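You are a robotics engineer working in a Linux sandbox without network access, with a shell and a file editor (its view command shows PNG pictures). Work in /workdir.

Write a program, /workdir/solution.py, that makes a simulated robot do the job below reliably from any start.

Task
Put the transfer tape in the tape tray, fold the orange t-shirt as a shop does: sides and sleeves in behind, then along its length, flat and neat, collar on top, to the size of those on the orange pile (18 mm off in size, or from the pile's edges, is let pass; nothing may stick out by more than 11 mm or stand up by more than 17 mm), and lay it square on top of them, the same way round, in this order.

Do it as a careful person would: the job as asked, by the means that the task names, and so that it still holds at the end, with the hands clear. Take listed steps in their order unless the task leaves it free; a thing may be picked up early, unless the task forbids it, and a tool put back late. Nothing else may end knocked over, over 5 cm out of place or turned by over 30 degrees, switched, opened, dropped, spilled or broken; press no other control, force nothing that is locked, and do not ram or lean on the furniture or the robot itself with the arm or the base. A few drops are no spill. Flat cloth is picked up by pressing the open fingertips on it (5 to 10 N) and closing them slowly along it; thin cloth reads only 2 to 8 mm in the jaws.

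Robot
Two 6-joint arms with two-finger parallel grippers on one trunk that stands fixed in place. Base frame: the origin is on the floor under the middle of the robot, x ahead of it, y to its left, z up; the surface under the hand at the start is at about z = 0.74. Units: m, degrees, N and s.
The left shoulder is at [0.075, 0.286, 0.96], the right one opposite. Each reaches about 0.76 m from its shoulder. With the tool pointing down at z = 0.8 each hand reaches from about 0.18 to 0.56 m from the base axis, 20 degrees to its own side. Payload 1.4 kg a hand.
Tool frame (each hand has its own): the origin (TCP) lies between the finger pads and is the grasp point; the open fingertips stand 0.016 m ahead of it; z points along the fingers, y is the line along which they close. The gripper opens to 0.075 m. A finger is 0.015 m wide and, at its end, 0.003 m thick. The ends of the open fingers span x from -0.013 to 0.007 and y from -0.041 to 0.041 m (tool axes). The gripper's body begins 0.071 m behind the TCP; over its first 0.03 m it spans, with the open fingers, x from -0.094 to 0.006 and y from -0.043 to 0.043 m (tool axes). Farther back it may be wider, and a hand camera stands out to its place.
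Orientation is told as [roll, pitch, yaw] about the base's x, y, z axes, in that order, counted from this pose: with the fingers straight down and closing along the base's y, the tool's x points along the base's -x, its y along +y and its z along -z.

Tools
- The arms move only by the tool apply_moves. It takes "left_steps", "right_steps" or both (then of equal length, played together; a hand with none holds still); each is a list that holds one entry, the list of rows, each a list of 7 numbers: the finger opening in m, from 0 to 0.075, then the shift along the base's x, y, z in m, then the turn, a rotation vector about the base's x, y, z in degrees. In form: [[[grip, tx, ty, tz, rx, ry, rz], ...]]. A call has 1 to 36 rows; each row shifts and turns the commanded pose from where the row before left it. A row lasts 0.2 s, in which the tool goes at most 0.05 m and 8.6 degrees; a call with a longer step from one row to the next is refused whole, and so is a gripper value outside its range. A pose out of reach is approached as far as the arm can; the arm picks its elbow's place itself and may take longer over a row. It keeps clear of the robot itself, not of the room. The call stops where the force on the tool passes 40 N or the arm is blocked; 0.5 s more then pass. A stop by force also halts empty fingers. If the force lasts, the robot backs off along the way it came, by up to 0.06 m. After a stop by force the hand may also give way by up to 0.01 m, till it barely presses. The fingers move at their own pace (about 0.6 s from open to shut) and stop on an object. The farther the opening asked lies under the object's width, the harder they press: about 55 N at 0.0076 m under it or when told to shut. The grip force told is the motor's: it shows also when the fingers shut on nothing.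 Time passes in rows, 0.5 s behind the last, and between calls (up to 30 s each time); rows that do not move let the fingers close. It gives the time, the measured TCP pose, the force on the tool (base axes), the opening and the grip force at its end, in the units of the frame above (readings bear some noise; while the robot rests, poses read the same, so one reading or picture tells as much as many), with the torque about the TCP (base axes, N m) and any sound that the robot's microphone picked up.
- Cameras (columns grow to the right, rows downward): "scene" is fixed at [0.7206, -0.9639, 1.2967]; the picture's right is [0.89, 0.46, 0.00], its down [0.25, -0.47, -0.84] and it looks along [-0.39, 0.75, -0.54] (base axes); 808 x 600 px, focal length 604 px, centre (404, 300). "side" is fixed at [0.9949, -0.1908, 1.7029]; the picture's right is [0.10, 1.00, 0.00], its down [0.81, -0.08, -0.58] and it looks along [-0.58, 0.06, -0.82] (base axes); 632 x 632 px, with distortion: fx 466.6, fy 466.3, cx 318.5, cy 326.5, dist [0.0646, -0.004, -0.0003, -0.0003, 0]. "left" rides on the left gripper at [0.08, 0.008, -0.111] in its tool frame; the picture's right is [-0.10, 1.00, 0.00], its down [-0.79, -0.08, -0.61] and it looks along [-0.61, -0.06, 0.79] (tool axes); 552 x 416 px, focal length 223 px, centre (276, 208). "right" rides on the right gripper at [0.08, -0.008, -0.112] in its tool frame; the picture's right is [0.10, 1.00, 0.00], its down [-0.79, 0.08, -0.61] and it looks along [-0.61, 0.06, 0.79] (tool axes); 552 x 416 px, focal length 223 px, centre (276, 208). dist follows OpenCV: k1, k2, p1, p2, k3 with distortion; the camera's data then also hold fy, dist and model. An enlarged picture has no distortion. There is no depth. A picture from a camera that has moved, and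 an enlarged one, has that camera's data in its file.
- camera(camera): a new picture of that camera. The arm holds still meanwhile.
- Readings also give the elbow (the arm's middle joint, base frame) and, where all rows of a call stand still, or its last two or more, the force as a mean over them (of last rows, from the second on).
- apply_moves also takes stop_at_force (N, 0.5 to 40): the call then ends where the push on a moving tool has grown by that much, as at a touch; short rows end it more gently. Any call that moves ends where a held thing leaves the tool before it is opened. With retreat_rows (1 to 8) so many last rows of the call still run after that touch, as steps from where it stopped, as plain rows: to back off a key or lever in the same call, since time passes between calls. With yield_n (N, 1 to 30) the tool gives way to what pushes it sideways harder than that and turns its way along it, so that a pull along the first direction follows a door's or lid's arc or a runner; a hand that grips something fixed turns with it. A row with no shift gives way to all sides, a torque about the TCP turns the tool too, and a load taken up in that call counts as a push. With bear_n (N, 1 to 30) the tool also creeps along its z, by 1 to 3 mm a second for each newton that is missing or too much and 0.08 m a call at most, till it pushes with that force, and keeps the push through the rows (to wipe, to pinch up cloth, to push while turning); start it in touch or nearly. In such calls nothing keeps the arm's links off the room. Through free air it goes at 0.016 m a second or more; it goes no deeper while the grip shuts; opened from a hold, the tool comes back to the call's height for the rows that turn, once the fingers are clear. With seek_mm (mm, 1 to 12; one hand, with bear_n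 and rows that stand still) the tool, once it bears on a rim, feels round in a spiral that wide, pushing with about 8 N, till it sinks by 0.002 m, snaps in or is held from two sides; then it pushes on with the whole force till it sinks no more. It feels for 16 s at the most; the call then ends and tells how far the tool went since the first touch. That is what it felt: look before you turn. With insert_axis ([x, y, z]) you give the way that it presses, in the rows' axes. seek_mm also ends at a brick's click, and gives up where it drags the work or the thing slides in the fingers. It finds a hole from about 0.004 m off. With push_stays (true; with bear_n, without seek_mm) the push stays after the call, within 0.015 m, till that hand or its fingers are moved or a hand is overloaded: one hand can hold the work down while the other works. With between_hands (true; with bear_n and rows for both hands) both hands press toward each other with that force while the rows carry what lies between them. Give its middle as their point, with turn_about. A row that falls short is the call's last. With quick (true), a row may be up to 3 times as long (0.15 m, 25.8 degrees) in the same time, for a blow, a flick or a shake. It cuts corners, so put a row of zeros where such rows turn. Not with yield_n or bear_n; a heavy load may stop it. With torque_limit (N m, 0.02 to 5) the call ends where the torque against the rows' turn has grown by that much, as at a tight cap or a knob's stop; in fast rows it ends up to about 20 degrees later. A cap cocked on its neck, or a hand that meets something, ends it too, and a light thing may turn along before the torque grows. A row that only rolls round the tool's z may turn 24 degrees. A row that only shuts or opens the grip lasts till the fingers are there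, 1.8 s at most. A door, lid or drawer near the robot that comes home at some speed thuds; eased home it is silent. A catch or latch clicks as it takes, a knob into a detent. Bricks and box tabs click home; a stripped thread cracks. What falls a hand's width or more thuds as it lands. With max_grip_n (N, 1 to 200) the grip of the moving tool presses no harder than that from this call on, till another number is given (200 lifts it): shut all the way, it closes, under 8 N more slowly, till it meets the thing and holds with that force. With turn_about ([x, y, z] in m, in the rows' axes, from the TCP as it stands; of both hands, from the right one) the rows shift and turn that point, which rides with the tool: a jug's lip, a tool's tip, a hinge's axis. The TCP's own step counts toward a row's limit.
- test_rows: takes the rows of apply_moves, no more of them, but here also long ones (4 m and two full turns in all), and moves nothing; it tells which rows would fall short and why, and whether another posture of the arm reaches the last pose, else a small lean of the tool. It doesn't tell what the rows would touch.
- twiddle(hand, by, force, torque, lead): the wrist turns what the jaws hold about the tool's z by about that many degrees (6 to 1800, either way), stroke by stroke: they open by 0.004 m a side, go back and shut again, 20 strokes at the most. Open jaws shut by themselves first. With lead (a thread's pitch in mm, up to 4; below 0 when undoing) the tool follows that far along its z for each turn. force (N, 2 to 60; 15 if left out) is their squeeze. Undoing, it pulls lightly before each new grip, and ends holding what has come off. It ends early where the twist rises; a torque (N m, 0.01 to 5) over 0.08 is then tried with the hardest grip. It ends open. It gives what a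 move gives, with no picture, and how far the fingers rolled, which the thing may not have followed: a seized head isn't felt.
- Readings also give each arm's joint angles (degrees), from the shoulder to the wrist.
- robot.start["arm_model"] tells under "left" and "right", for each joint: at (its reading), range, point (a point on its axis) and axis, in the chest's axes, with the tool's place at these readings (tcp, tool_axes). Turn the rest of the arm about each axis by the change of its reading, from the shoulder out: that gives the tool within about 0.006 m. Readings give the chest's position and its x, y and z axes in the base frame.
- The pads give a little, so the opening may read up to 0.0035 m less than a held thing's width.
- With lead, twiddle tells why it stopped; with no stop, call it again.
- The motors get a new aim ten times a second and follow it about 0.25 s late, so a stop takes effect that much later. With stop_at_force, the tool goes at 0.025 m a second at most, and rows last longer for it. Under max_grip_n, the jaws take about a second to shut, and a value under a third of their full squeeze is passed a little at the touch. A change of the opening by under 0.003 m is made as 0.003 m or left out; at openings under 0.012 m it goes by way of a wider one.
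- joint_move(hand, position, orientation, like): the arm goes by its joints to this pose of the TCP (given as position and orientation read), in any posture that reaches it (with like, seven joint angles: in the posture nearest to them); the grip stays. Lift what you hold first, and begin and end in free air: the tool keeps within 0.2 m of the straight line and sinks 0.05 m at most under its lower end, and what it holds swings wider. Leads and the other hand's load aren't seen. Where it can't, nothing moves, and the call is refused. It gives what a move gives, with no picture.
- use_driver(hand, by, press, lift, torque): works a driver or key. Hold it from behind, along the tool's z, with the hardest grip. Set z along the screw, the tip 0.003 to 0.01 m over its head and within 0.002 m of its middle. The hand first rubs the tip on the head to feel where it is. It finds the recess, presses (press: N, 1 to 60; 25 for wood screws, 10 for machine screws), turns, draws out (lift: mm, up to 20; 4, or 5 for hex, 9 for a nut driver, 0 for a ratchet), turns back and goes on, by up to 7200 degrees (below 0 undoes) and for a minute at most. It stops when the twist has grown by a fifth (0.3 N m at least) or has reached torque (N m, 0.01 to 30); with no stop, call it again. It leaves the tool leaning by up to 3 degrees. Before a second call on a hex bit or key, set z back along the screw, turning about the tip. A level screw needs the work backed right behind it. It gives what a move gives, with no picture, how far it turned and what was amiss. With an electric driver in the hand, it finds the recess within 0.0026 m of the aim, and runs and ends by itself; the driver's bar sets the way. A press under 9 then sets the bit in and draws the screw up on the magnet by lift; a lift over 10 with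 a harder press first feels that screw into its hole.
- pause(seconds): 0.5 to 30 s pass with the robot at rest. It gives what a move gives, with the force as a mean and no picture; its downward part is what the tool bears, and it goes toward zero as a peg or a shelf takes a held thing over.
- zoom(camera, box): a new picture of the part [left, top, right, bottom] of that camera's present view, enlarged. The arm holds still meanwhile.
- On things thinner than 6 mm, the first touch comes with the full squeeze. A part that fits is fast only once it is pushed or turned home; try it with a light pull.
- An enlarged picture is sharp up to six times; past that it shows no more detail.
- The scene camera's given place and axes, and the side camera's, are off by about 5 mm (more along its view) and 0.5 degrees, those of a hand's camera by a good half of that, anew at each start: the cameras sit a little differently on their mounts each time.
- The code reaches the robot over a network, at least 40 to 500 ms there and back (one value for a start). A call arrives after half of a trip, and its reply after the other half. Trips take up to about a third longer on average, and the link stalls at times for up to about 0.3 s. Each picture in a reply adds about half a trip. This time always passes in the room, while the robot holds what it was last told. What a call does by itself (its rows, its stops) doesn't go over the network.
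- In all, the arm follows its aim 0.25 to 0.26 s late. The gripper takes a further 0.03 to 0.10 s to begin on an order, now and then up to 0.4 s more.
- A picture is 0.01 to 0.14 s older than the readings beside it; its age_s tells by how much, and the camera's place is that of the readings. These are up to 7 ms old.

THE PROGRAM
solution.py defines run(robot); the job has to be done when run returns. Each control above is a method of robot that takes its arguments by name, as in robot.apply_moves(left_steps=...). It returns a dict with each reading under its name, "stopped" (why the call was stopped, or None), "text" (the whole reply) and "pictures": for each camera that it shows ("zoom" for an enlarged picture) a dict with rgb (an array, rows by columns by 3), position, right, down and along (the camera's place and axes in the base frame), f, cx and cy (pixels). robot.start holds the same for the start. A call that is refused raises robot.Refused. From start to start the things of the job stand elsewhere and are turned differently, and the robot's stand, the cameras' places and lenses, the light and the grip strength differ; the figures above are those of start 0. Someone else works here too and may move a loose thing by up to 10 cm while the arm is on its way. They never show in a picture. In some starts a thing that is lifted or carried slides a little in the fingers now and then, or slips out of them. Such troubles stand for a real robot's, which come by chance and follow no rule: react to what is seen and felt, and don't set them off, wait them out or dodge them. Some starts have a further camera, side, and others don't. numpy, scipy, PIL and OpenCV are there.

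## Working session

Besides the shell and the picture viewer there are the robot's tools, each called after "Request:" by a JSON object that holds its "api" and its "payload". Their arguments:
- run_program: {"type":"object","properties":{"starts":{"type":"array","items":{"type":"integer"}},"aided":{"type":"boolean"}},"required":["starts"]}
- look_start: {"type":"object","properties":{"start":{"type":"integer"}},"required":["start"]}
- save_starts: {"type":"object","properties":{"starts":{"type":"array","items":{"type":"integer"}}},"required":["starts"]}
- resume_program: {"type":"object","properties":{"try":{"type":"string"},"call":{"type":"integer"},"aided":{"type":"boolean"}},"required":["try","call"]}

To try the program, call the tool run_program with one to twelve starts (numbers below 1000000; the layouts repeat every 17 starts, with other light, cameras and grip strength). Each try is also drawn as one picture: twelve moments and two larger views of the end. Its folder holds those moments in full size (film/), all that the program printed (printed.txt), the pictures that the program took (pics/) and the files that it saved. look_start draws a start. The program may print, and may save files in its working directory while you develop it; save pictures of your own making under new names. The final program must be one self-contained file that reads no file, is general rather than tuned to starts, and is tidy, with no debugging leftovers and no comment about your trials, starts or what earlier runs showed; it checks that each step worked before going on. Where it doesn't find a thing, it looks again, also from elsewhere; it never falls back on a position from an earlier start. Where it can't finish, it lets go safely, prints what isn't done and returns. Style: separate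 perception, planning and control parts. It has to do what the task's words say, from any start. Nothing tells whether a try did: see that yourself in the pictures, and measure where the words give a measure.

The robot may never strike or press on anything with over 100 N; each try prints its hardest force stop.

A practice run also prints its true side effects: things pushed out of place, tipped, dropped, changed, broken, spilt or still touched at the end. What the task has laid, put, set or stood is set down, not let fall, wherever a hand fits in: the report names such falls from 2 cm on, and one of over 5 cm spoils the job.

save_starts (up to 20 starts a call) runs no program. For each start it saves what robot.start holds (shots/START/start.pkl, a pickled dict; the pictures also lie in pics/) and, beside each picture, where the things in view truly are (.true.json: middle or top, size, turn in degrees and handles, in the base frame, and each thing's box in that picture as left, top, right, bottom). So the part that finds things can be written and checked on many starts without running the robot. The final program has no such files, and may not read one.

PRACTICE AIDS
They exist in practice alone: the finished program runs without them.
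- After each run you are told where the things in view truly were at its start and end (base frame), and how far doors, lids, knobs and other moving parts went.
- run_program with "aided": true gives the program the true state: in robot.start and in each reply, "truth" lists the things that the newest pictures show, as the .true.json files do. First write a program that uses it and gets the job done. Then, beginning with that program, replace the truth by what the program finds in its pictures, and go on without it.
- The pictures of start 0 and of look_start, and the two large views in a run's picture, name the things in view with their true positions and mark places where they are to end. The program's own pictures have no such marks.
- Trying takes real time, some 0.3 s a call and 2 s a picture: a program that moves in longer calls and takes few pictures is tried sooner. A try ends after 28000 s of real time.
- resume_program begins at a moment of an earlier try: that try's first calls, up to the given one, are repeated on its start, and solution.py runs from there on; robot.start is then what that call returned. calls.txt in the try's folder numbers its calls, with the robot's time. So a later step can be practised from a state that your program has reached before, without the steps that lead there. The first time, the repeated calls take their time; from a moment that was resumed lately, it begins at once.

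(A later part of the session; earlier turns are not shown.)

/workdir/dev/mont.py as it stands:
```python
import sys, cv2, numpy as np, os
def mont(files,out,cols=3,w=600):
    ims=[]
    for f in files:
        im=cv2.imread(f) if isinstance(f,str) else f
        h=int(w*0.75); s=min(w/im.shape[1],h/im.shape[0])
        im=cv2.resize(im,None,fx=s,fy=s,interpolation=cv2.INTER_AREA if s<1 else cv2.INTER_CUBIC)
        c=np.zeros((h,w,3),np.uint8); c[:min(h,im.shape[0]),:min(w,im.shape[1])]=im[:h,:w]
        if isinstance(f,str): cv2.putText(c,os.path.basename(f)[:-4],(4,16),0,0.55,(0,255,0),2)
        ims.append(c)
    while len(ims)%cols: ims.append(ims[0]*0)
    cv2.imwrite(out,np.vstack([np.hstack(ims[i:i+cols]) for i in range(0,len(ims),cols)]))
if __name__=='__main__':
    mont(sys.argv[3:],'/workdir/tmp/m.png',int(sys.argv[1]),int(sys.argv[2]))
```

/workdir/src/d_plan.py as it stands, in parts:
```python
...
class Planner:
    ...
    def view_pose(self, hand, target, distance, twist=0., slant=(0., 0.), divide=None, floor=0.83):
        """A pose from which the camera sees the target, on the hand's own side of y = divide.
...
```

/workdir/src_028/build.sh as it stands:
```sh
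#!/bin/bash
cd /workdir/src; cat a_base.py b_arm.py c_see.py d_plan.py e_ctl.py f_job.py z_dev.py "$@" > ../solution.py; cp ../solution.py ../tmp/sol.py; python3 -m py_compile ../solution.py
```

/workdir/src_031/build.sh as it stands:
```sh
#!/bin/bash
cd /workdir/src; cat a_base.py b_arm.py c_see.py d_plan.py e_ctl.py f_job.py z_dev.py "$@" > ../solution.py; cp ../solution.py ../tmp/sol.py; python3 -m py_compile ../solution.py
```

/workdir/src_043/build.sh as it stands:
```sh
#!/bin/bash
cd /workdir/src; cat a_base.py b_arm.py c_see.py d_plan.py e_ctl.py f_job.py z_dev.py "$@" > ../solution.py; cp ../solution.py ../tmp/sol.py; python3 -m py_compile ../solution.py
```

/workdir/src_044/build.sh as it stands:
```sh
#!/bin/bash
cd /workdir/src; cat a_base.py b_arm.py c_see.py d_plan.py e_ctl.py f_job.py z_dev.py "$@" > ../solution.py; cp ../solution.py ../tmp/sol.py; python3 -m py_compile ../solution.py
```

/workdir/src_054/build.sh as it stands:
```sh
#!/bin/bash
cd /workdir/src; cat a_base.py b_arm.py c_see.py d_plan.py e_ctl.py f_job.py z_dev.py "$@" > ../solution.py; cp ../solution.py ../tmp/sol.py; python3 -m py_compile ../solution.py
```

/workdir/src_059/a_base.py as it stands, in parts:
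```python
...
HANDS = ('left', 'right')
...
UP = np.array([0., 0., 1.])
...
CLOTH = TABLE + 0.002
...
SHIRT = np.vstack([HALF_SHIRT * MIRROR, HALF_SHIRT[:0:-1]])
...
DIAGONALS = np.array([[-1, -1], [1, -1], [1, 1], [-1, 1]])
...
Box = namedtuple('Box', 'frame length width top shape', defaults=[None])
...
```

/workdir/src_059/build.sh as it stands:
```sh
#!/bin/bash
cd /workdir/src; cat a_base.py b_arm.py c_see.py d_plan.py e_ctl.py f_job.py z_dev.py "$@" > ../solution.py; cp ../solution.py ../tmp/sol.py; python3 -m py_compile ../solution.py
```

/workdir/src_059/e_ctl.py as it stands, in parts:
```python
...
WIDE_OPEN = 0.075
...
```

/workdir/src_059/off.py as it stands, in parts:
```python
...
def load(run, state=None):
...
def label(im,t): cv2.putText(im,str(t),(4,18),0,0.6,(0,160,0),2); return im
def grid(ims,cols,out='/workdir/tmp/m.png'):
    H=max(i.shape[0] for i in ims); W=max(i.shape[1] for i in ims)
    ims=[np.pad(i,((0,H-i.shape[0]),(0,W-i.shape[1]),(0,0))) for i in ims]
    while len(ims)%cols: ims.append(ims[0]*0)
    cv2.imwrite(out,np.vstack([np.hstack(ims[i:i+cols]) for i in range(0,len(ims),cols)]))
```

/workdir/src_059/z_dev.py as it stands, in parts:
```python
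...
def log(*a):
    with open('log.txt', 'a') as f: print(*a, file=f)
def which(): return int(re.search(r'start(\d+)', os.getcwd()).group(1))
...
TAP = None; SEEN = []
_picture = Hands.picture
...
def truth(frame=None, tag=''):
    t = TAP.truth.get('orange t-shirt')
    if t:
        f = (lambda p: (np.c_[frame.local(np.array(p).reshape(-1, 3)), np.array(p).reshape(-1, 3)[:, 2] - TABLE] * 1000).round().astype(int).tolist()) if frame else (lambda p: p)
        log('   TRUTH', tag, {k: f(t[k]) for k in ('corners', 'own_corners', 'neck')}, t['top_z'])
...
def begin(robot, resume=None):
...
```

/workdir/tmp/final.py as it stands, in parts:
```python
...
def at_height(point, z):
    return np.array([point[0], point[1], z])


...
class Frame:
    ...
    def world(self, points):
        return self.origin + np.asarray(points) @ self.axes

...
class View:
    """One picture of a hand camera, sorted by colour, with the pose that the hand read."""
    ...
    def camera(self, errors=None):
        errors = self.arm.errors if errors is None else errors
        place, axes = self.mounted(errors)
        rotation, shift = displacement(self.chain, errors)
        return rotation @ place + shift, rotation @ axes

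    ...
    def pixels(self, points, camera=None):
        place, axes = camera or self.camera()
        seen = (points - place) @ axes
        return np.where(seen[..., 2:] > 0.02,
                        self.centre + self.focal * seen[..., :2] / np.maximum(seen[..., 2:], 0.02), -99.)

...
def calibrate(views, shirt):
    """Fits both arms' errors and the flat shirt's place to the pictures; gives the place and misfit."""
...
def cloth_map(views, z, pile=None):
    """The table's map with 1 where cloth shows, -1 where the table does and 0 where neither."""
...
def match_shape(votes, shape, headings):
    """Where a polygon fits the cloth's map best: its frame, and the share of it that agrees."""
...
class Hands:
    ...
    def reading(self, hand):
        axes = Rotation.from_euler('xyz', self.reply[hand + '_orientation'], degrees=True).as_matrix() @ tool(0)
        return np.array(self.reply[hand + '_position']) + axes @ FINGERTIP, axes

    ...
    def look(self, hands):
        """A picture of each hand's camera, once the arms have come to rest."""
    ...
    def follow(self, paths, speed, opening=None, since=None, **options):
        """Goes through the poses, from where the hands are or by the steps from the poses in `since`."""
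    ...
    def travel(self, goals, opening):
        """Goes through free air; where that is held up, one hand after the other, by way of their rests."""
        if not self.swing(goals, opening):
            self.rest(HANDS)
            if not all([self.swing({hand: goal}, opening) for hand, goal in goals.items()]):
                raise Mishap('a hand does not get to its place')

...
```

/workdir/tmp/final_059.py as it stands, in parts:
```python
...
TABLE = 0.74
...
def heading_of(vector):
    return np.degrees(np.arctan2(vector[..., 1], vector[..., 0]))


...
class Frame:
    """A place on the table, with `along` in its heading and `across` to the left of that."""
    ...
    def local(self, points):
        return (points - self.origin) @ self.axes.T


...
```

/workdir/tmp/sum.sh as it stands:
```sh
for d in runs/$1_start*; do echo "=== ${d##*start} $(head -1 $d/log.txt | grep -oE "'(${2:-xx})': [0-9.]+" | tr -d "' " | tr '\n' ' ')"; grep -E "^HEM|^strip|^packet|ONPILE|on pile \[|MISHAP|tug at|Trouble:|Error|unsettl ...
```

Request:
{"api": "resume_program", "payload": {"try": "059_start431", "call": 302, "aided": true}}

```text
start 431: the program ran to its end; ended at 389 s after 4 calls; force stops 0; side effects: none; picture: runs/071_start431/film.png
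truly, at the start (base frame, m): transfer tape middle [0.664, -0.461, 0.75], turned -137.0 degrees; tape tray top [0.55, 0.3, 0.744], turned -90.0 degrees; orange t-shirt middle [0.412, -0.116, 0.742], its own corners (two of the hem, then the upper outer ends) [[0.684, -0.28, 0.742], [0.658, 0.084, 0.743], [0.266, 0.149, 0.742], [0.305, -0.398, 0.743]], the middle of its top edge [0.188, -0.131, 0.742], 100% lying open; folded orange t-shirt middle [0.391, -0.541, 0.771], turned -69.0 degrees; folded orange t-shirt middle [0.394, -0.545, 0.75], turned -72.0 degrees; tape tray middle [0.55, 0.3, 0.754], turned -90.0 degrees
truly, at the end (base frame, m): transfer tape middle [0.545, 0.3, 0.754], turned -43.0 degrees; tape tray top [0.55, 0.3, 0.744], turned -90.0 degrees; orange t-shirt middle [0.372, -0.544, 0.793], its own corners (two of the hem, then the upper outer ends) [[0.481, -0.47, 0.795], [0.513, -0.519, 0.795], [0.34, -0.508, 0.79], [0.359, -0.583, 0.794]], the middle of its top edge [0.477, -0.504, 0.787], 28% lying open; folded orange t-shirt middle [0.391, -0.541, 0.771], turned -69.0 degrees; folded orange t-shirt middle [0.394, -0.545, 0.75], turned -72.0 degrees; tape tray middle [0.55, 0.3, 0.754], turned -90.0 degrees
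corners [[-115, -107], [122, -86], [107, 110], [-129, 93]] top 0.819 size None pile [0.215, 0.244, 0.021]
```

```bash
cd /workdir; cp tmp/final_059.py solution.py; cmp solution.py runs/059_start420/solution.py && echo restored; cat > tmp/e1.py <<'EOF'
import sys,glob,pickle,cv2,numpy as np
sys.path.insert(0,'/workdir/src')
from off import grid,label,Frame,heading_of,sample,TABLE
ims=[];tops=[]
for f in sorted(glob.glob('/workdir/runs/0[67]*_start*/end.pkl'),key=lambda s:s.split('start')[1]):
    T,Z=pickle.load(open(f,'rb')); s,p=T['orange t-shirt'],T['folded orange t-shirt']; n=f.split('start')[1][:3]
    F=Frame(p['centre'],p['yaw']+90); c=F.local(np.array(s['corners'])); o=np.argsort(heading_of(c-c.mean(0))); c=1000*c[o]; z=1000*(np.array(s['corners'])[o,2]-0.781)
    L=(c[1,0]+c[2,0]-c[0,0]-c[3,0])/2; W=(c[2,1]+c[3,1]-c[0,1]-c[1,1])/2
    e=[-(c[0,0]+c[3,0])/2-122,(c[1,0]+c[2,0])/2-122,-(c[0,1]+c[1,1])/2-107.5,(c[2,1]+c[3,1])/2-107.5]
    print(n,'LxW %.0f %.0f'%(L,W),'edges',np.round(e).tolist(),'corner out',np.round((np.abs(c)-[122,107.5]).max(0)).tolist(),'corner in',np.round((np.abs(c)-[122,107.5]).min(0)).tolist(),'top %.0f'%(1000*(s['top_z']-0.781)),'cz',z.round().tolist(),list(Z))
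    ims.append(label(cv2.resize(Z['scene']['rgb'][:,:,::-1],(500,400)),n))
print(s)
grid(ims,4)
EOF
python3 tmp/e1.py
```

```text
restored
420 LxW 237 200 edges [-4.0, -3.0, -10.0, -5.0] corner out [2.0, 6.0] corner in [-10.0, -20.0] top 36 cz [23.0, 10.0, 2.0, 7.0] ['scene', 'side']
421 LxW 232 194 edges [-3.0, -9.0, -12.0, -9.0] corner out [2.0, -2.0] corner in [-13.0, -19.0] top 40 cz [13.0, 2.0, 2.0, 2.0] ['scene', 'side']
422 LxW 230 193 edges [-12.0, -2.0, -8.0, -14.0] corner out [1.0, -5.0] corner in [-16.0, -17.0] top 33 cz [19.0, 0.0, 12.0, 9.0] ['scene', 'side']
423 LxW 236 210 edges [-1.0, -7.0, 1.0, -6.0] corner out [3.0, 6.0] corner in [-9.0, -13.0] top 32 cz [6.0, 0.0, 3.0, 16.0] ['scene', 'side']
424 LxW 237 202 edges [-9.0, 1.0, -5.0, -7.0] corner out [3.0, 1.0] corner in [-15.0, -13.0] top 39 cz [10.0, 7.0, 8.0, 13.0] ['scene', 'side']
425 LxW 238 195 edges [1.0, -7.0, -10.0, -10.0] corner out [8.0, 1.0] corner in [-10.0, -21.0] top 41 cz [20.0, 5.0, 1.0, 18.0] ['scene', 'side']
426 LxW 247 204 edges [6.0, -3.0, -8.0, -4.0] corner out [9.0, 3.0] corner in [-6.0, -11.0] top 35 cz [5.0, 5.0, 8.0, 11.0] ['scene', 'side']
427 LxW 239 194 edges [3.0, -7.0, -4.0, -17.0] corner out [11.0, 6.0] corner in [-16.0, -32.0] top 39 cz [2.0, 9.0, 1.0, 23.0] ['scene', 'side']
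428 LxW 230 195 edges [-5.0, -9.0, -7.0, -12.0] corner out [-2.0, -4.0] corner in [-11.0, -16.0] top 37 cz [18.0, 1.0, 12.0, 6.0] ['scene', 'side']
429 LxW 231 202 edges [-6.0, -7.0, -6.0, -6.0] corner out [-2.0, -0.0] corner in [-12.0, -12.0] top 39 cz [8.0, 6.0, 1.0, 12.0] ['scene', 'side']
430 LxW 235 196 edges [-5.0, -4.0, -10.0, -9.0] corner out [-1.0, -8.0] corner in [-7.0, -11.0] top 38 cz [11.0, 3.0, 3.0, 9.0] ['scene', 'side']
431 LxW 237 198 edges [0.0, -7.0, -11.0, -6.0] corner out [7.0, 3.0] corner in [-15.0, -22.0] top 38 cz [7.0, 14.0, 1.0, 10.0] ['scene', 'side']
{'name': 'orange t-shirt', 'centre': [0.372, -0.544, 0.793], 'corners': [[0.536, -0.577, 0.795], [0.451, -0.4, 0.782], [0.237, -0.501, 0.791], [0.322, -0.682, 0.788]], 'top_z': 0.819, 'own_corners': [[0.481, -0.47, 0.795], [0.513, -0.519, 0.795], [0.34, -0.508, 0.79], [0.359, -0.583, 0.794]], 'lies_open': 0.28, 'neck': [0.477, -0.504, 0.787]}
```

View /workdir/tmp/m.png

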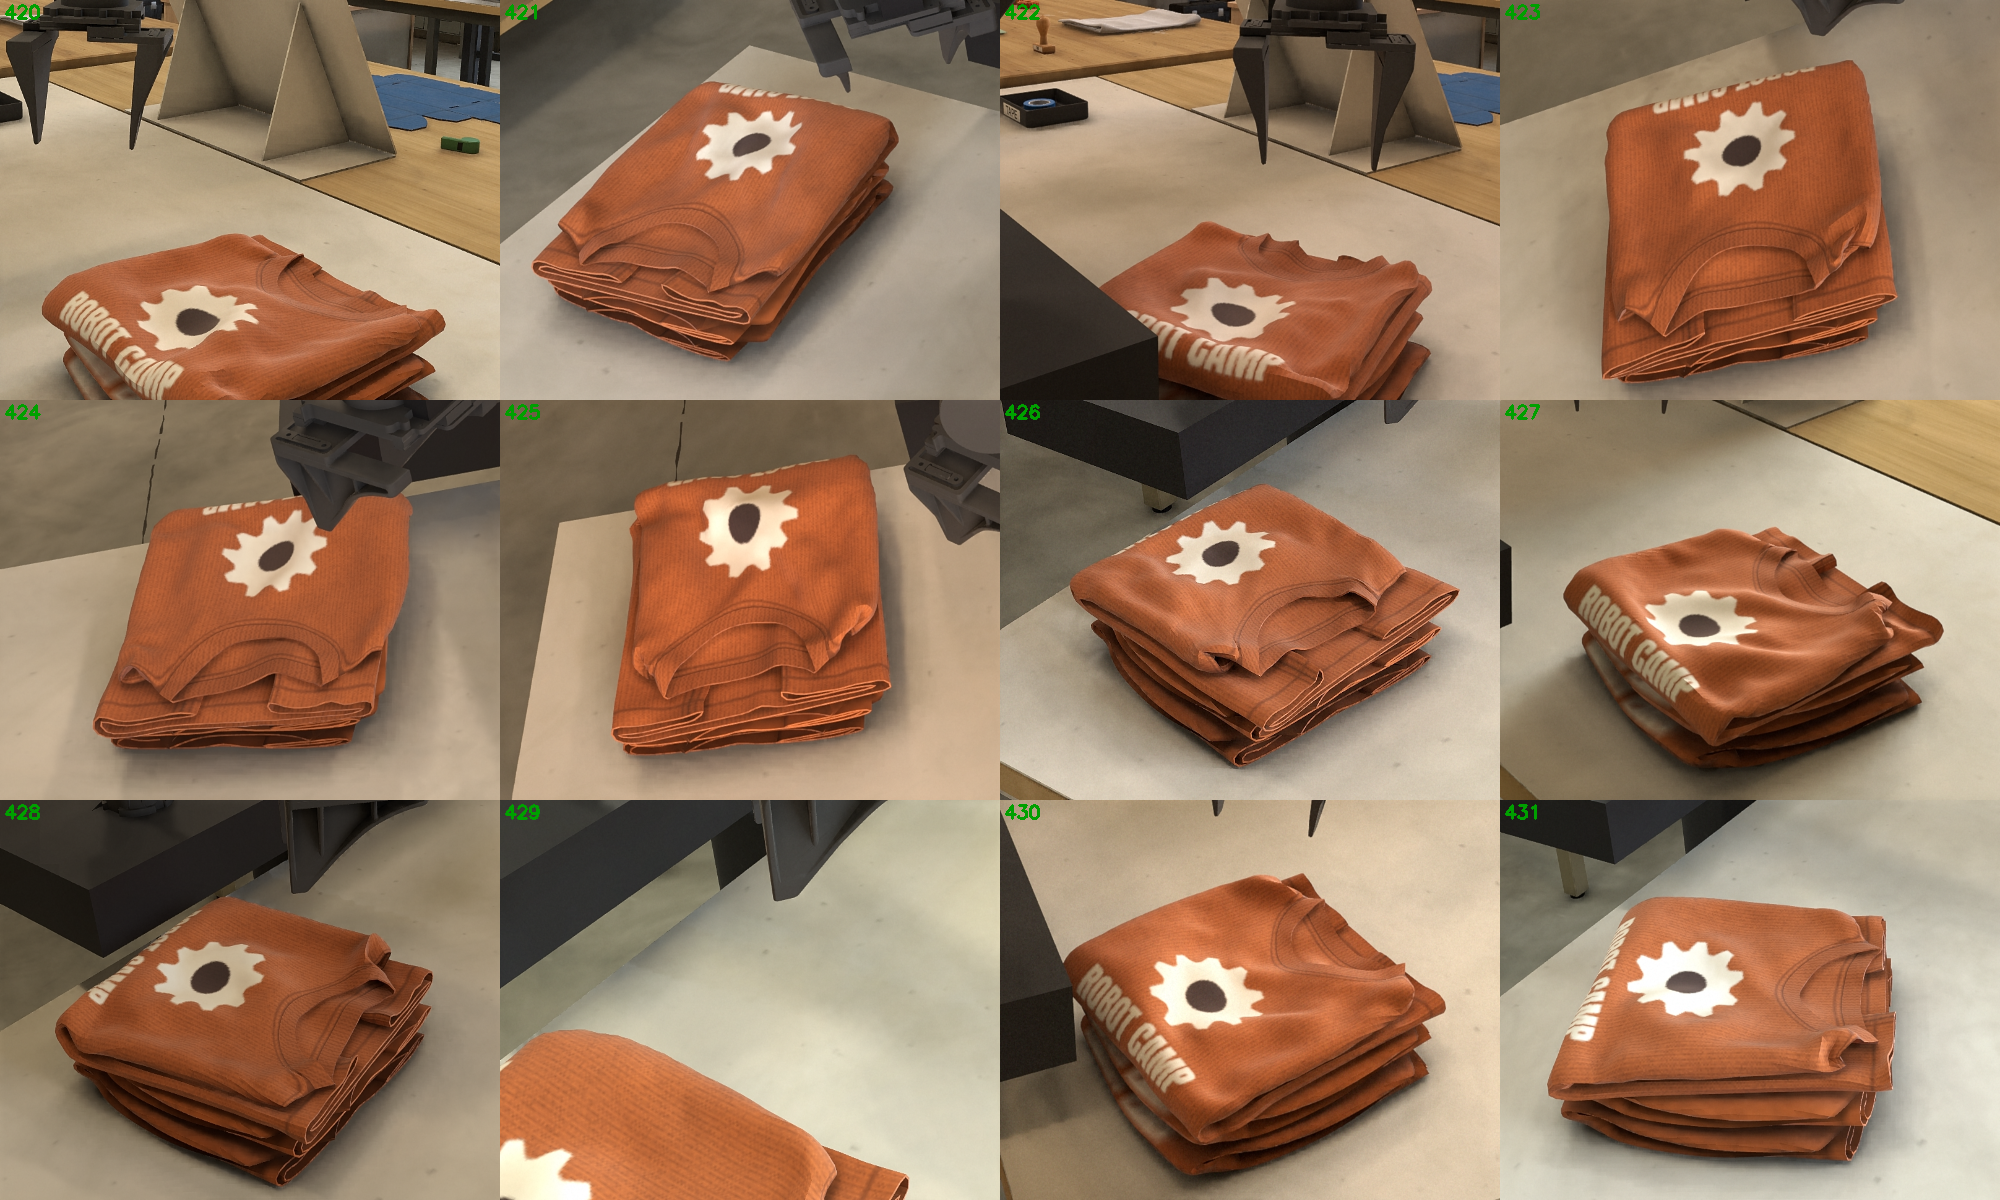

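```bash
cd /workdir; for d in runs/054_start*; do echo "${d##*start} $(grep -E "^packet|^strip|TRUTH|ONPILE" $d/log.txt | sed -E 's/^strip.*width ([0-9.]+).*/S\1/; s/^packet.*\[([0-9. ]+) 0.765.*/P[\1]/; s/.*TRUTH.*\} ([0-9.]+)$/top\1/; s/.*ADCB (.*) neck \[[^]]*\] ([0-9.]+).*/ON \1 \2/; s/ +/ /g' | tr '\n' ' ')"; done; ls runs/054_start400 2>/dev/null; ls runs | grep -E "^04" | sed 's/_start.*//' | uniq -c | tr '\n' ' '; ls runs/*/s0*jpg | sed 's/_start.*//' | uniq -c
```

```text
391 S0.2015 top0.768 S0.1994 top0.768 P[0.2394 0.2124] top0.796 P[0.2369 0.209 ] top0.793 ON [[-121, -92], [109, -96], [111, 108], [-122, 95]] 0.819 
392 S0.2068 top0.773 S0.2039 top0.771 P[0.2391 0.2238] top0.782 P[0.2368 0.217 ] top0.781 ON [[-123, -103], [111, -101], [106, 99], [-121, 87]] 0.818 
393 S0.1998 top0.78 S0.1983 top0.779 P[0.2443 0.2297] top0.787 P[0.2439 0.222 ] top0.786 ON [[-115, -112], [122, -92], [109, 104], [-125, 89]] 0.816 
394 S0.1955 top0.781 S0.1928 top0.78 S0.1976 top0.781 P[0.2392 0.2128] top0.796 P[0.2399 0.2132] top0.796 ON [[-103, -110], [110, -118], [124, 72], [-98, 84]] 0.815 ON [[-92, -102], [135, -99], [133, 98], [-87, 95]] 0.814 ON [[-97, -107], [123, -107], [126, 90], [-96, 86]] 0.814 ON [[-126, -113], [96, -126], [108, 73], [-112, 79]] 0.814 ON [[-126, -112], [98, -125], [106, 74], [-111, 81]] 0.814 
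395 S0.2013 top0.772 S0.1960 top0.771 P[0.2455 0.2322] top0.781 P[0.2457 0.2208] top0.781 ON [[-112, -105], [112, -104], [117, 92], [-122, 94]] 0.82 
400 S0.1972 top0.772 S0.1952 top0.767 P[0.2434 0.2162] top0.782 P[0.2411 0.2065] top0.779 ON [[-125, -100], [100, -98], [102, 97], [-128, 92]] 0.815 ON [[-119, -106], [106, -100], [103, 98], [-124, 88]] 0.814 
401 S0.2070 top0.764 S0.2052 top0.761 P[0.2339 0.2363] top0.78 P[0.2366 0.2361] top0.78 ON [[-122, -102], [107, -100], [116, 99], [-114, 108]] 0.819 
402 S0.1985 top0.778 S0.1967 top0.774 P[0.2469 0.2235] top0.782 P[0.2438 0.2158] top0.78 ON [[-112, -103], [114, -89], [106, 105], [-124, 93]] 0.812 ON [[-105, -108], [118, -99], [113, 99], [-116, 89]] 0.813 ON [[-103, -107], [119, -98], [114, 96], [-111, 90]] 0.813 ON [[-104, -103], [119, -98], [114, 96], [-112, 90]] 0.813 ON [[-105, -101], [119, -98], [114, 96], [-112, 90]] 0.814 
403 S0.2104 top0.774 S0.2083 top0.773 P[0.2391 0.226 ] top0.781 P[0.2399 0.2206] top0.779 ON [[-108, -110], [120, -97], [112, 113], [-124, 95]] 0.816 
405 S0.2002 top0.764 S0.1989 top0.763 P[0.251 0.2184] top0.785 P[0.2461 0.2182] top0.783 ON [[-100, -111], [122, -103], [126, 97], [-111, 92]] 0.814 
406 S0.2074 top0.768 S0.2038 top0.767 P[0.2423 0.2307] top0.787 P[0.2405 0.2289] top0.787 ON [[-110, -110], [125, -98], [118, 107], [-113, 91]] 0.819 
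407 S0.2081 top0.777 S0.2068 top0.777 P[0.2429 0.2259] top0.796 P[0.2434 0.2212] top0.791 ON [[-108, -104], [125, -103], [125, 105], [-109, 97]] 0.818 
calls.txt
film
film.png
log.txt
pics
printed.txt
seen.pkl
solution.py
state_fold_first_side.pkl
state_fold_in_half.pkl
state_fold_second_side.pkl
state_lay_on_pile.pkl
state_put_tape_away.pkl
state_square_on_pile.pkl
state_survey.pkl
z01_pile_scene.jpg
z02_pile_scene.jpg
      1 040       1 041       1 042      12 043      12 044       1 045       1 046       1 047       1 048      12 049       1 runs/036
      1 runs/037
      1 runs/039
     22 runs/043
```

```bash
cd /workdir/src; for f in x2 x3 x4 x5 x6 x7; do echo "#### $f"; cut -c1-260 $f.py; done; grep -l -i "pat" ../runs/*/log.txt 2>/dev/null | head -20
```

```text
#### x2
def where(job,tag):
    TAP.camera(camera='scene')
    t=TAP.truth['folded orange t-shirt']; T=Frame(t['centre'],t['yaw']+90); s=TAP.truth['orange t-shirt']
    c=T.local(np.array(s['corners'])); c=c[np.argsort(heading_of(c-c.mean(0)))]; da=np.mean((heading_of(c-c.mean(0))%90)-45); tip,ax=job.hands.pose('right')
    r=lambda p:(1000*p).round().astype(int).tolist()
    log('%-7s'%tag,T.origin[:2],'mid',r(c.mean(0)),'%.1f'%da,'ADCB',r(c),'hem',r(T.local(np.array(s['own_corners'][:2]))),'neck',r(T.local(np.array(s['neck']))),s['top_z'],'hand',r(T.local(tip)),'z %.0f'%(1000*tip[2]),'gap',job.hands.gap('right'))
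    return Frame(T.at(*c.mean(0)),T.heading+da),T,c
def tug(job,edge,out,move,bite,shift,force=6,opening=0.04,lift=0.012):
    h=job.hands; P=job.planner.pile; n=toward(out)
    mid=edge+(opening/2-bite)*n
    az=heading_of(mid-h.arms['right'].base); yaw=min([out+90,out-90],key=lambda y:abs(wrap(y-az)))
    p=job.planner.eased({'right':[(at_height(mid,P.top+0.012),tool(yaw))]*2},level=[0,1])['right'][0]; log('   plan',job.planner.last)
    h.hover({'right':p},opening,0.06); h.settle({'right':raised(p,0.035)}); h.press({'right':p},force); where(job,'pressed')
    ops=[*np.arange(opening-0.01,0.0115,-0.01),0]; d=-n*shift/len(ops)
    h.send({'right':[[o,d[0],d[1],-1e-4,0,0,0] for o in ops]}); where(job,'shut')
    start=h.pose('right'); h.settle({'right':raised(start,lift)},0.003); where(job,'lifted'); snap('lift',P.frame.origin+0.04*UP,0.3,('scene',))
    h.settle({'right':(start[0]+move+lift*UP,start[1])}); where(job,'pulled')
    h.settle({'right':(start[0]+move+0.004*UP,start[1])},0.003); h.release(['right'],0.03); where(job,'done'); snap('done',P.frame.origin+0.04*UP,0.3,('scene',))
def main(robot):
    job=begin(robot,'/workdir/runs/028_start312/state_lay_on_pile.pkl'); h=job.hands; P=job.planner.pile
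    h.settle({'right':raised(h.pose('right'),0.04)})
    F,T,c=where(job,'before'); log('EXP hem corner D, across side')
    tug(job,T.at(*c[1])-0.016*F.along,F.heading-90,-0.025*T.across+0.01*T.along,0.022,0.015)
    F,T,c=where(job,'before'); log('EXP hem corner C, across hem')
    tug(job,T.at(*c[2])-0.018*F.across,F.heading,0.025*T.along-0.008*T.across,0.02,0.015)
    F,T,c=where(job,'before'); log('EXP fold B')
    tug(job,T.at(*c[3])-0.025*F.across-0.006*F.along,F.heading+180,-0.022*T.along-0.012*T.across,0.025,0.018)
    F,T,c=where(job,'before'); log('EXP fold mid-right')
    tug(job,T.at(*(0.7*c[0]+0.3*c[3]))-0.006*F.along,F.heading+180,-0.015*T.along+0.005*T.across,0.025,0.018)
#### x3
RUN='/workdir/runs/024_start%d/state_fold_first_side.pkl'
VAR={201:dict(f=0.2,d=0.022,op=0.03,h=0.012),204:dict(f=0.5,d=0.016,op=0.03,h=0.012),210:dict(f=0.25,d=0.024,op=0.035,h=0.006),212:dict(f=0.35,d=0.016,op=0.03,h=None),216:dict(f=0.3,d=0.022,op=0.03,h=0.016,lean=40)}
def fold2(self,f,d,op,h,lean=0):
    half = self.width / 2
    frame, outline = self.see_cloth(folded_outline(left=half), self.shirt, {'left': (0.36, -0.04), 'right': (0.12, -0.08)})
    near = fit_side(outline, frame, (0.45, half), (0.05, half))
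    fold = Frame(frame.at(*near.point), frame.heading + heading_of(near.normal) - 90)
    side, hem, cuff, top = (fit_side(outline, frame, start * MIRROR, end * MIRROR) for start, end in (
        (ARMPIT + [0.14, 0], HEM), (HEM, HEM * [1, 0]), (SLEEVE_TIP, CUFF_END), (SHOULDER_OUT, SLEEVE_TOP)))
    hem_corner, sleeve_tip = crossing(side, hem), crossing(cuff, top)
    along=cuff.normal[::-1]*[-1,1]
    def plan(deeper):
        P=self.planner.fold_over(fold, {'left': frame.at(*hem_corner + [-0.018 - deeper, 0.017 + deeper]),
                                             'right': frame.at(*sleeve_tip + f*0.12*along-(d+deeper)*cuff.normal)}, self.width+0.006)
        if lean: P=self.planner.eased({k:[(t,turn(-fold.along*lean*i/6)@a) for i,(t,a) in enumerate(p)] for k,p in P.items()},level=[0],fixed=[0])
        return P
    paths = self.take(plan, op); X=paths['right'][-1][0]
    self.carry(step_of(paths, slice(1, 4)), 0.12); snap('mid',X+[0.1,0,0.04],0.25)
    self.carry(step_of(paths, slice(4, None)), 0.12)
    if h:
        ends={k:(at_height(p[-1][0],CLOTH+(h if k=='right' else h-0.004)),p[-1][1]) for k,p in paths.items()}
        self.hands.settle(ends); snap('laid',X+[0.03,0,0],0.2)
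        self.hands.grip(HANDS,0.02); snap('open',X+[0.03,0,0],0.2)
        self.hands.follow(self.planner.eased({k:[(t+s*fold.across,a) for s in (0.025,0.05)] for k,(t,a) in ends.items()}),0.06); say(self,'wiped'); snap('wiped',X+[0.03,0,0],0.2)
        self.hands.withdraw(HANDS)
    else: self.hands.release(HANDS)
    self.shirt = Frame(fold.at(-near.point[0], -half), fold.heading)
def main(robot):
    job = begin(robot,RUN%which()); log(VAR[which()])
    fold2(job,**VAR[which()]); job.see_strip()
#### x4
def main(robot):
    V.update(spread=0.006)
    job = begin(robot, '/workdir/runs/033_start%d/state_lay_on_pile.pkl' % which()); hands = job.hands; P = job.planner; pile = P.pile
    TAP.start.update({k: v for k, v in robot.start.items() if k.startswith(('left_', 'right_'))}); hands.reply = TAP.start
    def views(tag):
        hands.rest(['right']); side_view(job, 'left', pile.frame.origin, tag, pile.frame.heading + 90, 0.781); hands.rest(['left'])
    views('drop')
    side_view(job, 'right', pile.frame.origin, 'drop', pile.frame.heading, 0.781)
    for u, v in ((-0.09, 0.05), (-0.09, -0.05), (-0.03, 0), (0.03, 0)):
        pose = P.eased({'right': [(at_height(pile.frame.at(u, v), 0.81), tool(pile.frame.heading))]}, level=[0])['right'][0]
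        hands.hover({'right': pose}, 0.06); hands.press({'right': pose}, 4); hands.withdraw(['right'], 0.07); hands.look(['right']); log(u, v, TAP.truth.get('orange t-shirt'))
    views('pat')
#### x5
def next_variant():
    q = open('/workdir/tmp/queue').read().split('\n'); open('/workdir/tmp/queue', 'w').write('\n'.join(q[1:])); log('VARIANT', q[0]); return eval('dict(%s)' % q[0])
def main(robot):
    V.update(less=0.005,taper=0.005,settle=0,spsi=0,depth=0.02,inset=0.018,slack=0.003,short=0.03,spread=0.006)
    P = dict(h=0.016, lean=20, op=0.02, way=0.06, rise=0, speed=0.06, pull=0, side=0); P.update(next_variant())
    d = '/workdir/runs/033_start%d/' % which()
    job = begin(robot, d + 'state_fold_second_side.pkl'); hands = job.hands; hands.reply = TAP.pause(seconds=0.5); hands.opening = dict.fromkeys(HANDS, 0)
    num = lambda s: [float(x) for x in re.findall(r'-?\d+\.\d*(?:e-?\d+)?', s)]
    L = open(d + 'log.txt').read().split('\n'); i = [i for i, l in enumerate(L) if l.startswith('   hem')][-1]
    st = [num(l) for l in L[:i] if l.startswith('strip')][-1]; h = num(L[i]); S = Frame(st[:2], st[3]); hem = Frame(S.at(*h[:2]), S.heading + h[2])
    grips = {'left': h[3:5], 'right': h[5:7]}; a = P['lean']
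    steps = P.get('steps') or [(-0.185, 0.215, 0), (-0.12, 0.16, a / 3), (-0.06, 0.105, a * 2 / 3), (-0.015, 0.05, a), (0, P['h'] + 0.006, a), (P['pull'], P['h'], a)]
    paths = job.planner.shoulders(hem, {hand: (-u - V['short'], v) for hand, (u, v) in grips.items()}, steps); log(job.planner.last)
    if P.get('film'):
        snap('lift', hem.at(-0.15) + 0.1 * UP, 0.36, ('scene',))
        for k in range(3): hands.follow({hand: [path[k]] for hand, path in paths.items()}, 0.12); say(job, 'step'); snap('step', hem.at(-0.15) + 0.1 * UP, 0.36, ('scene',))
        paths = step_of(paths, slice(3, None))
    hands.carry({hand: [hands.pose(hand)] + path[:-1] for hand, path in paths.items()}, 0.12)
    ends = step_of(paths, -1); hands.settle(ends); say(job, 'laid'); snap('laid', hem.at(-0.06), 0.22, ('scene',))
    way = P['way'] * hem.along + P['rise'] * UP
    if not P.get('fly'): hands.grip(ends, P['op'])
    hands.follow(job.planner.eased({hand: [(tip + share * way, axes) for share in (0.5, 1)] for hand, (tip, axes) in ends.items()}), P['speed'], P['op']); say(job, 'stroked')
    hands.withdraw(ends); hands.rest(['left']); v = job.look_at({'right': hem.at(-0.1)}, 0.34, 0, (0, 0), 0.87); truth(hem)
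    G = np.dstack(np.meshgrid(np.arange(-0.28, 0.08, 0.001), np.arange(0.15, -0.15, -0.001))); pts = hem.world(G) + 0.015 * UP
    cv2.imwrite('o.jpg', sample(cv2.imdecode(SEEN[-1][2]['rgb'], 1)[:, :, ::-1].copy(), v[0].pixels(pts)))
    if P['side']: side_view(job, 'right', hem.at(-0.1), 'packet', hem.heading + 90)
#### x6
def next_variant():
    q = open('/workdir/tmp/queue').read().split('\n'); open('/workdir/tmp/queue', 'w').write('\n'.join(q[1:])); log('VARIANT', q[0]); return eval('dict(%s)' % q[0])
def main(robot):
    P = dict(ang=0, way=0.035, op=0.02, roll=0, lean=0, up=0.045); P.update(next_variant())
    d = '/workdir/runs/044_start%d/' % which()
    job = begin(robot, d + 'state_fold_first_side.pkl'); hands = job.hands; hands.reply = TAP.pause(seconds=0.5); hands.opening = dict.fromkeys(HANDS, 0)
    def shots(tag):
        say(job, tag, ['right']); snap(tag, hands.pose('right')[0], 0.16, ('side', 'scene'))
        cv2.imwrite('z%02d_%s.jpg' % (TAP.n, tag), TAP.zoom(camera='right', box=[176, 110, 376, 260])['pictures']['zoom']['rgb'][:, :, ::-1]); log(TAP.truth['orange t-shirt']['top_z'])
    ends = {'right': hands.pose('right')}; way = P['way'] * toward(180.5 - P['ang'])
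    if P.get('first'): shots('a')
    hands.grip(HANDS, P['op'])
    hands.follow(job.planner.eased({hand: [(tip + share * way, turn(share * P['roll'] * UP) @ axes) for share in (0.5, 1)] for hand, (tip, axes) in ends.items()}), 0.06); shots('c')
    hands.withdraw(HANDS, P['up']); shots('d')
#### x7
def next_variant():
    q = open('/workdir/tmp/queue').read().split('\n'); open('/workdir/tmp/queue', 'w').write('\n'.join(q[1:])); log('VARIANT', q[0]); return eval('dict(%s)' % q[0])
def main(robot):
    P = dict(sw=0, k=11, end=0, up=0, late=0); P.update(next_variant())
    job = begin(robot, '/workdir/runs/049_start%d/state_lay_on_pile.pkl' % which()); hands = job.hands; hands.reply = TAP.pause(seconds=0.5); hands.opening = dict.fromkeys(HANDS, WIDE_OPEN)
    pl = job.planner; packet = job.packet; paths, mid = pl.drag(packet, 0); F = pl.pile.frame
    tips = np.array([t for t, _ in paths['right']]); k = P['k']; s = np.linspace(0, 1, 16 - k)[:, None]
    tips[k:] += np.sin(np.pi * s) * P['sw'] * unit(np.cross(UP, tips[-1] - tips[k])) + s * P['end'] * toward(F.heading - 50) + np.sin(np.pi * s) * P['up'] * UP
    paths = pl.eased({'right': [(t, a) for t, (_, a) in zip(tips, paths['right'])]}, level=[0])
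    hands.swing({'left': pl.view_pose('left', at_height(mid.at(0.14, 0.02), TABLE), 0.44, -60, (25, -15), packet.frame.origin[1] - 0.02, 0.87)}, WIDE_OPEN)
    job.take(packet, paths, 0.05, THICK_PINCH, 1e-9)
    hands.carry(step_of(paths, slice(6)), 0.09)
    for step, pose in enumerate(paths['right'][6:]):
        hands.follow({'right': [pose]}, 0.09); drag_log(job, step + 6, pose)
        if step + 6 == 11:
            v = hands.look(['left'])
            try: log('HEM', heading_of(fit_side(outline_of(v, CLOTH + 0.004, pl.pile), mid, (0.1, -0.09), (0.1, 0.09), 0.06).normal))
            except Trouble as e: log('HEM', e)
    hands.settle(step_of(paths, -1)); hands.release(['right'], 0.03)
    hands.follow({'right': [raised(hands.pose('right'), 0.05)]}, 0.2); TAP.camera(camera='right'); on_pile(job)
../runs/024_start207/log.txt
../runs/027_start301/log.txt
../runs/027_start302/log.txt
../runs/027_start303/log.txt
../runs/027_start304/log.txt
../runs/027_start305/log.txt
../runs/027_start306/log.txt
../runs/027_start307/log.txt
../runs/027_start308/log.txt
../runs/027_start310/log.txt
../runs/027_start311/log.txt
../runs/028_start314/log.txt
../runs/028_start315/log.txt
../runs/028_start317/log.txt
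../runs/028_start319/log.txt
../runs/028_start320/log.txt
../runs/031_start325/log.txt
../runs/031_start326/log.txt
../runs/031_start328/log.txt
../runs/031_start329/log.txt
```

```bash
cd /workdir; python3 dev/mont.py 2 720 $(ls runs/043_start*/s0*jpg | head -12)
```

```text
(no output)
```

View /workdir/tmp/m.png

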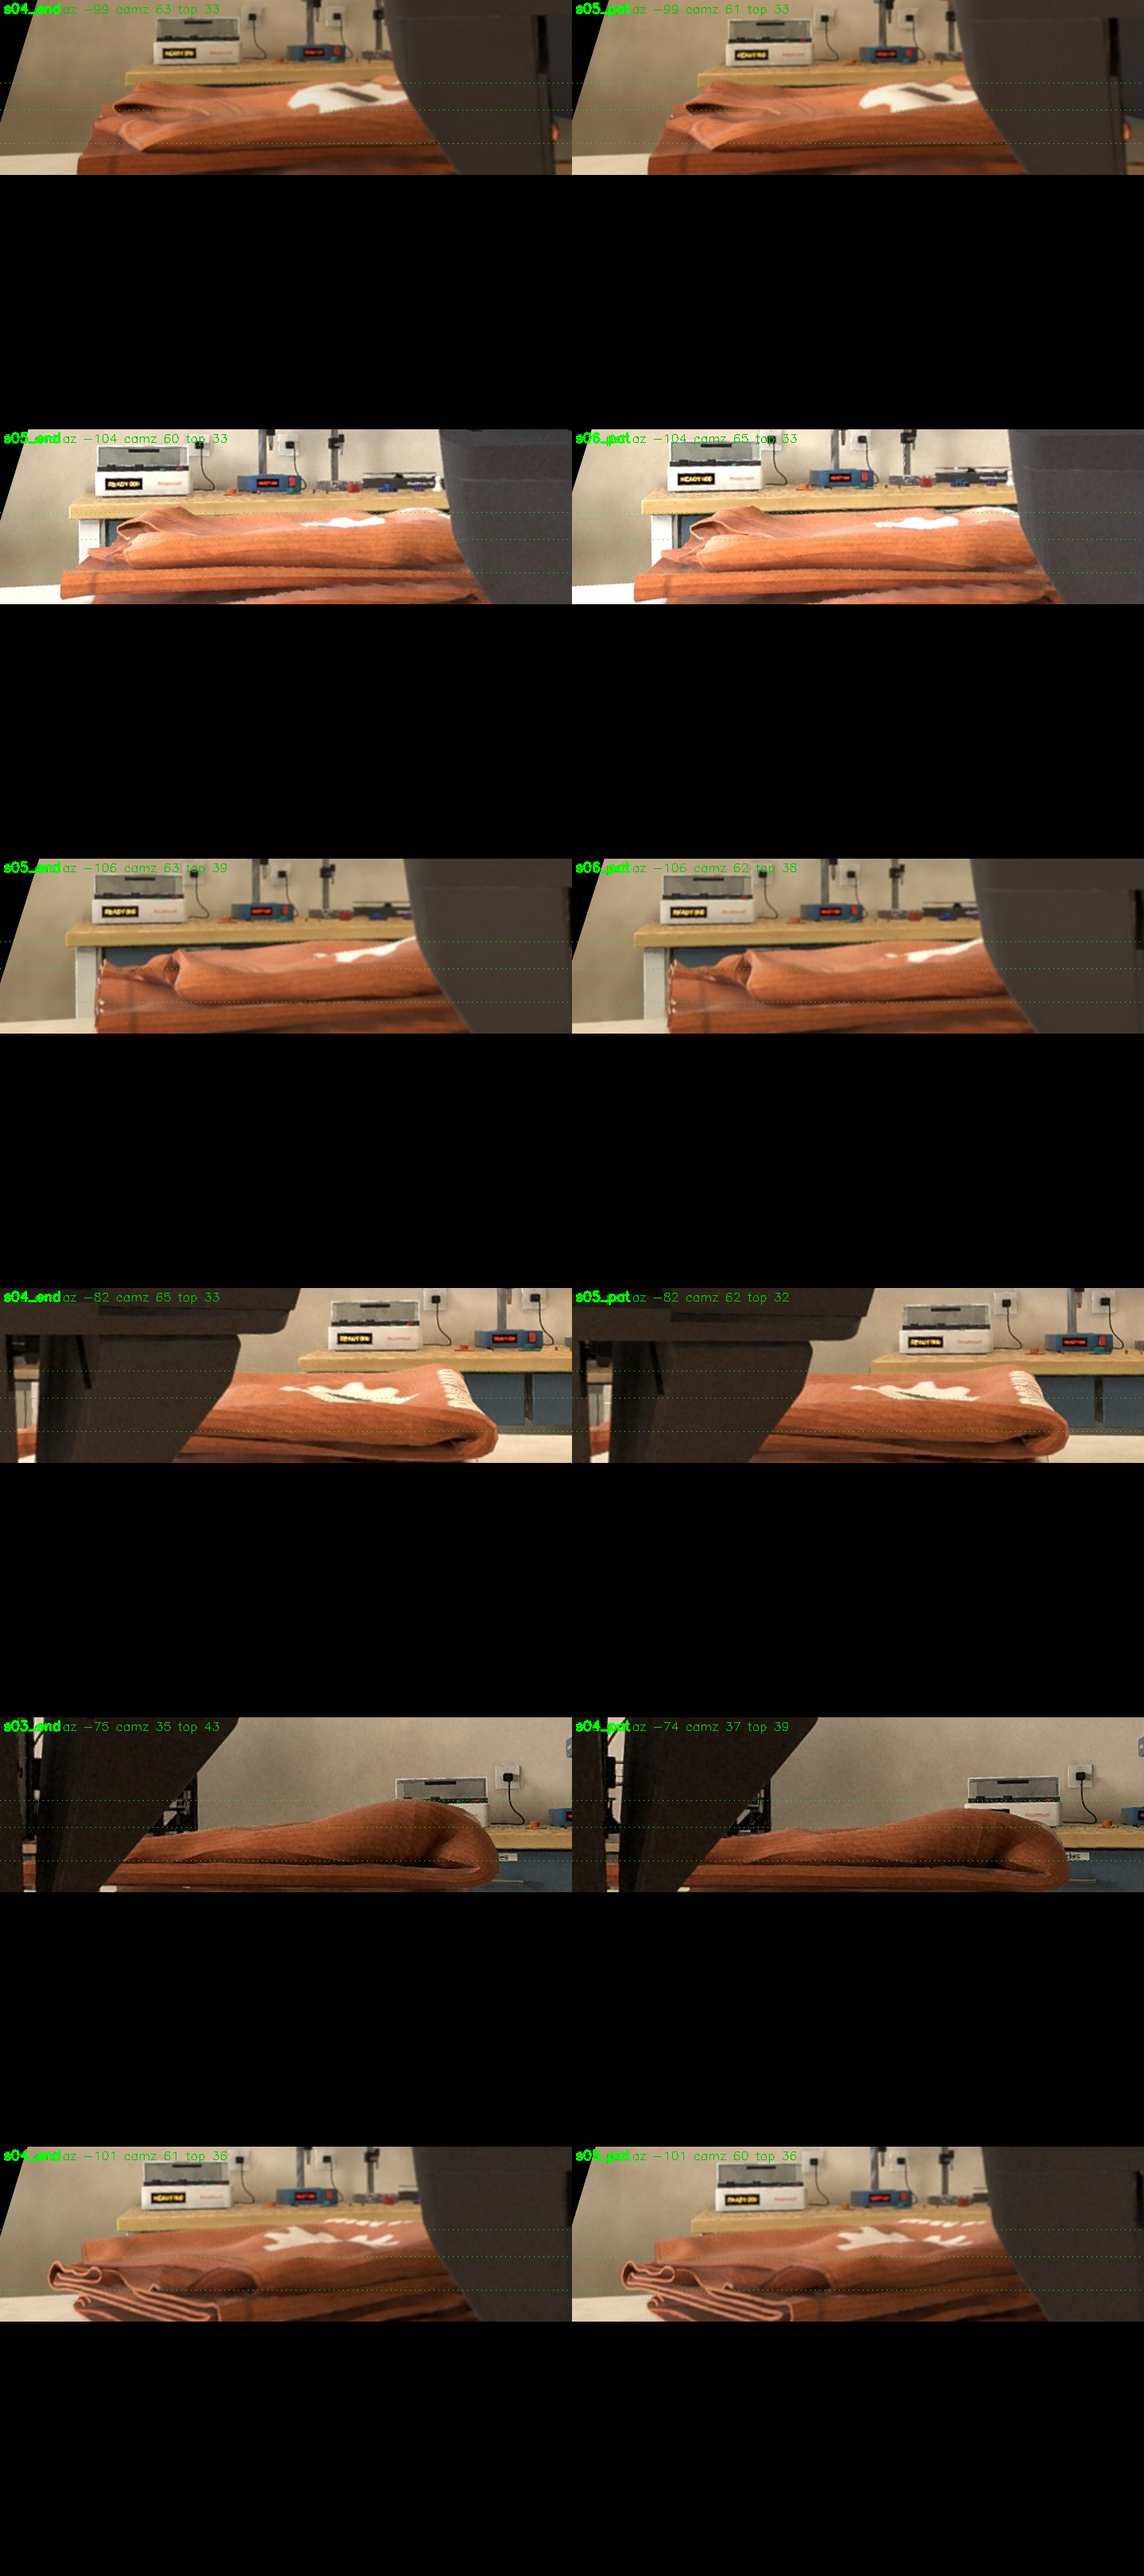

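```bash
cd /workdir; ls runs/059_start431/pics | head -8 | tr '\n' ' '; ls runs/059_start431/pics | wc -l; cat runs/059_start431/pics/$(ls runs/059_start431/pics | grep json | sed -n 6p); cat > src/x9.py <<'EOF'
import json, glob
def restore(robot, run='059'):
    job = begin(robot); hands = job.hands
    path = '/workdir/tmp/cal_%d.pkl' % which(); hands.reply = TAP.pause(seconds=0.5)
    if not os.path.exists(path):
        mount = {}
        for h in HANDS:
            p = _picture(hands, h); tip, A = hands.reading(h)
            mount[h] = ((np.array(p['position']) - tip) @ A, A.T @ Rotation.from_matrix(np.c_[p['right'], p['down'], p['along']]).as_matrix())
        views = {}
        for h in HANDS:
            views[h] = []
            for f in [f for f in sorted(glob.glob('/workdir/runs/%s_start%d/pics/*_%s.png' % (run, which(), h))) if '/000_' not in f][:9]:
                p = json.load(open(f[:-4] + '.json')); p['rgb'] = cv2.imread(f)[:, :, ::-1]
                A = Rotation.from_matrix(np.c_[p['right'], p['down'], p['along']]).as_matrix() @ mount[h][1].T
                views[h].append(View(p, hands.arms[h], (np.array(p['position']) - A @ mount[h][0], A), 0.075))
        shirt = match_shape(cloth_map(views['left'][:2] + views['right'][:2], CLOTH), SHIRT, range(-180, 180, 4))[0]
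        shirt, mis = calibrate(views, shirt); log('misfit', np.round(mis, 1))
        pickle.dump({h: a.errors for h, a in hands.arms.items()}, open(path, 'wb'))
    for h, e in pickle.load(open(path, 'rb')).items(): hands.arms[h].errors = e
    TAP.camera(camera='scene'); t = TAP.truth['folded orange t-shirt']
    job.planner.pile = Box(Frame(t['centre'], t['yaw'] + 90), 0.244, 0.215, 0.781)
    return job
def scan(job, tag):
    hands, F = job.hands, job.planner.pile.frame; out = []
    tip, axes = job.planner.view_pose('right', at_height(F.origin, 0.8), 0.30, 0, (8, 0), floor=0.9)
    side = axes[:, 1]
    for k in (-1, 0, 1):
        goal = (tip + 0.045 * k * side, axes)
        if k == -1: hands.travel({'right': goal}, WIDE_OPEN)
        else: hands.follow({'right': [goal]}, 0.1)
        v = hands.look(['right'])[0]; px = v.pixels(F.world(DIAGONALS * 0.14) + 0.06 * UP); lo, hi = np.maximum(px.min(0), 0), np.minimum(px.max(0), [552, 416])
        z = TAP.zoom(camera='right', box=[int(lo[0]), int(lo[1]), int(hi[0]), int(hi[1])])['pictures']['zoom']
        c, A = v.camera(); Az = A @ v.given_axes.T @ Rotation.from_matrix(np.c_[z['right'], z['down'], z['along']]).as_matrix()
        out.append((z, c, Az))
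    pickle.dump((out, F.origin, F.heading, dict(TAP.truth)), open('scan_%s.pkl' % tag, 'wb'))
def main(robot):
    job = restore(robot); scan(job, 'end')
EOF
cd src; ./build.sh x9.py
```

```text
000_left.json 000_left.png 000_right.json 000_right.png 000_scene.json 000_scene.png 000_side.json 000_side.png 154
{"position": [0.264, -0.3942, 1.128], "right": [0.2907, 0.9568, -0.0084], "down": [0.7023, -0.2075, 0.6809], "along": [0.6498, -0.2039, -0.7323], "f": 223.3, "cx": 276.0, "cy": 208.0, "age_s": 0.038}
```

Request:
{"api": "resume_program", "payload": {"try": "059_start431", "call": 302, "aided": true}}

```text
start 431: the program ran to its end; ended at 402 s after 16 calls; force stops 0; side effects: none; picture: runs/072_start431/film.png
truly, at the start (base frame, m): transfer tape middle [0.664, -0.461, 0.75], turned -137.0 degrees; tape tray top [0.55, 0.3, 0.744], turned -90.0 degrees; orange t-shirt middle [0.412, -0.116, 0.742], its own corners (two of the hem, then the upper outer ends) [[0.684, -0.28, 0.742], [0.658, 0.084, 0.743], [0.266, 0.149, 0.742], [0.305, -0.398, 0.743]], the middle of its top edge [0.188, -0.131, 0.742], 100% lying open; folded orange t-shirt middle [0.391, -0.541, 0.771], turned -69.0 degrees; folded orange t-shirt middle [0.394, -0.545, 0.75], turned -72.0 degrees; tape tray middle [0.55, 0.3, 0.754], turned -90.0 degrees
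truly, at the end (base frame, m): transfer tape middle [0.545, 0.3, 0.754], turned -43.0 degrees; tape tray top [0.55, 0.3, 0.744], turned -90.0 degrees; orange t-shirt middle [0.372, -0.544, 0.793], its own corners (two of the hem, then the upper outer ends) [[0.481, -0.47, 0.795], [0.513, -0.519, 0.795], [0.34, -0.508, 0.79], [0.359, -0.583, 0.794]], the middle of its top edge [0.477, -0.504, 0.787], 28% lying open; folded orange t-shirt middle [0.391, -0.541, 0.771], turned -69.0 degrees; folded orange t-shirt middle [0.394, -0.545, 0.75], turned -72.0 degrees; tape tray middle [0.55, 0.3, 0.754], turned -90.0 degrees
```

```bash
cd /workdir; cat runs/072_start431/log.txt; ls runs/072_start431
```

```text
misfit [0.9 0.8 0.6 0.7 0.8 1.  1.1 0.9 1.3 0.4 0.8 0.3 0.7 0.7 1.1 0.9 0.7 0.9]
calls.txt
film
film.png
log.txt
pics
printed.txt
scan_end.pkl
seen.pkl
solution.py
```

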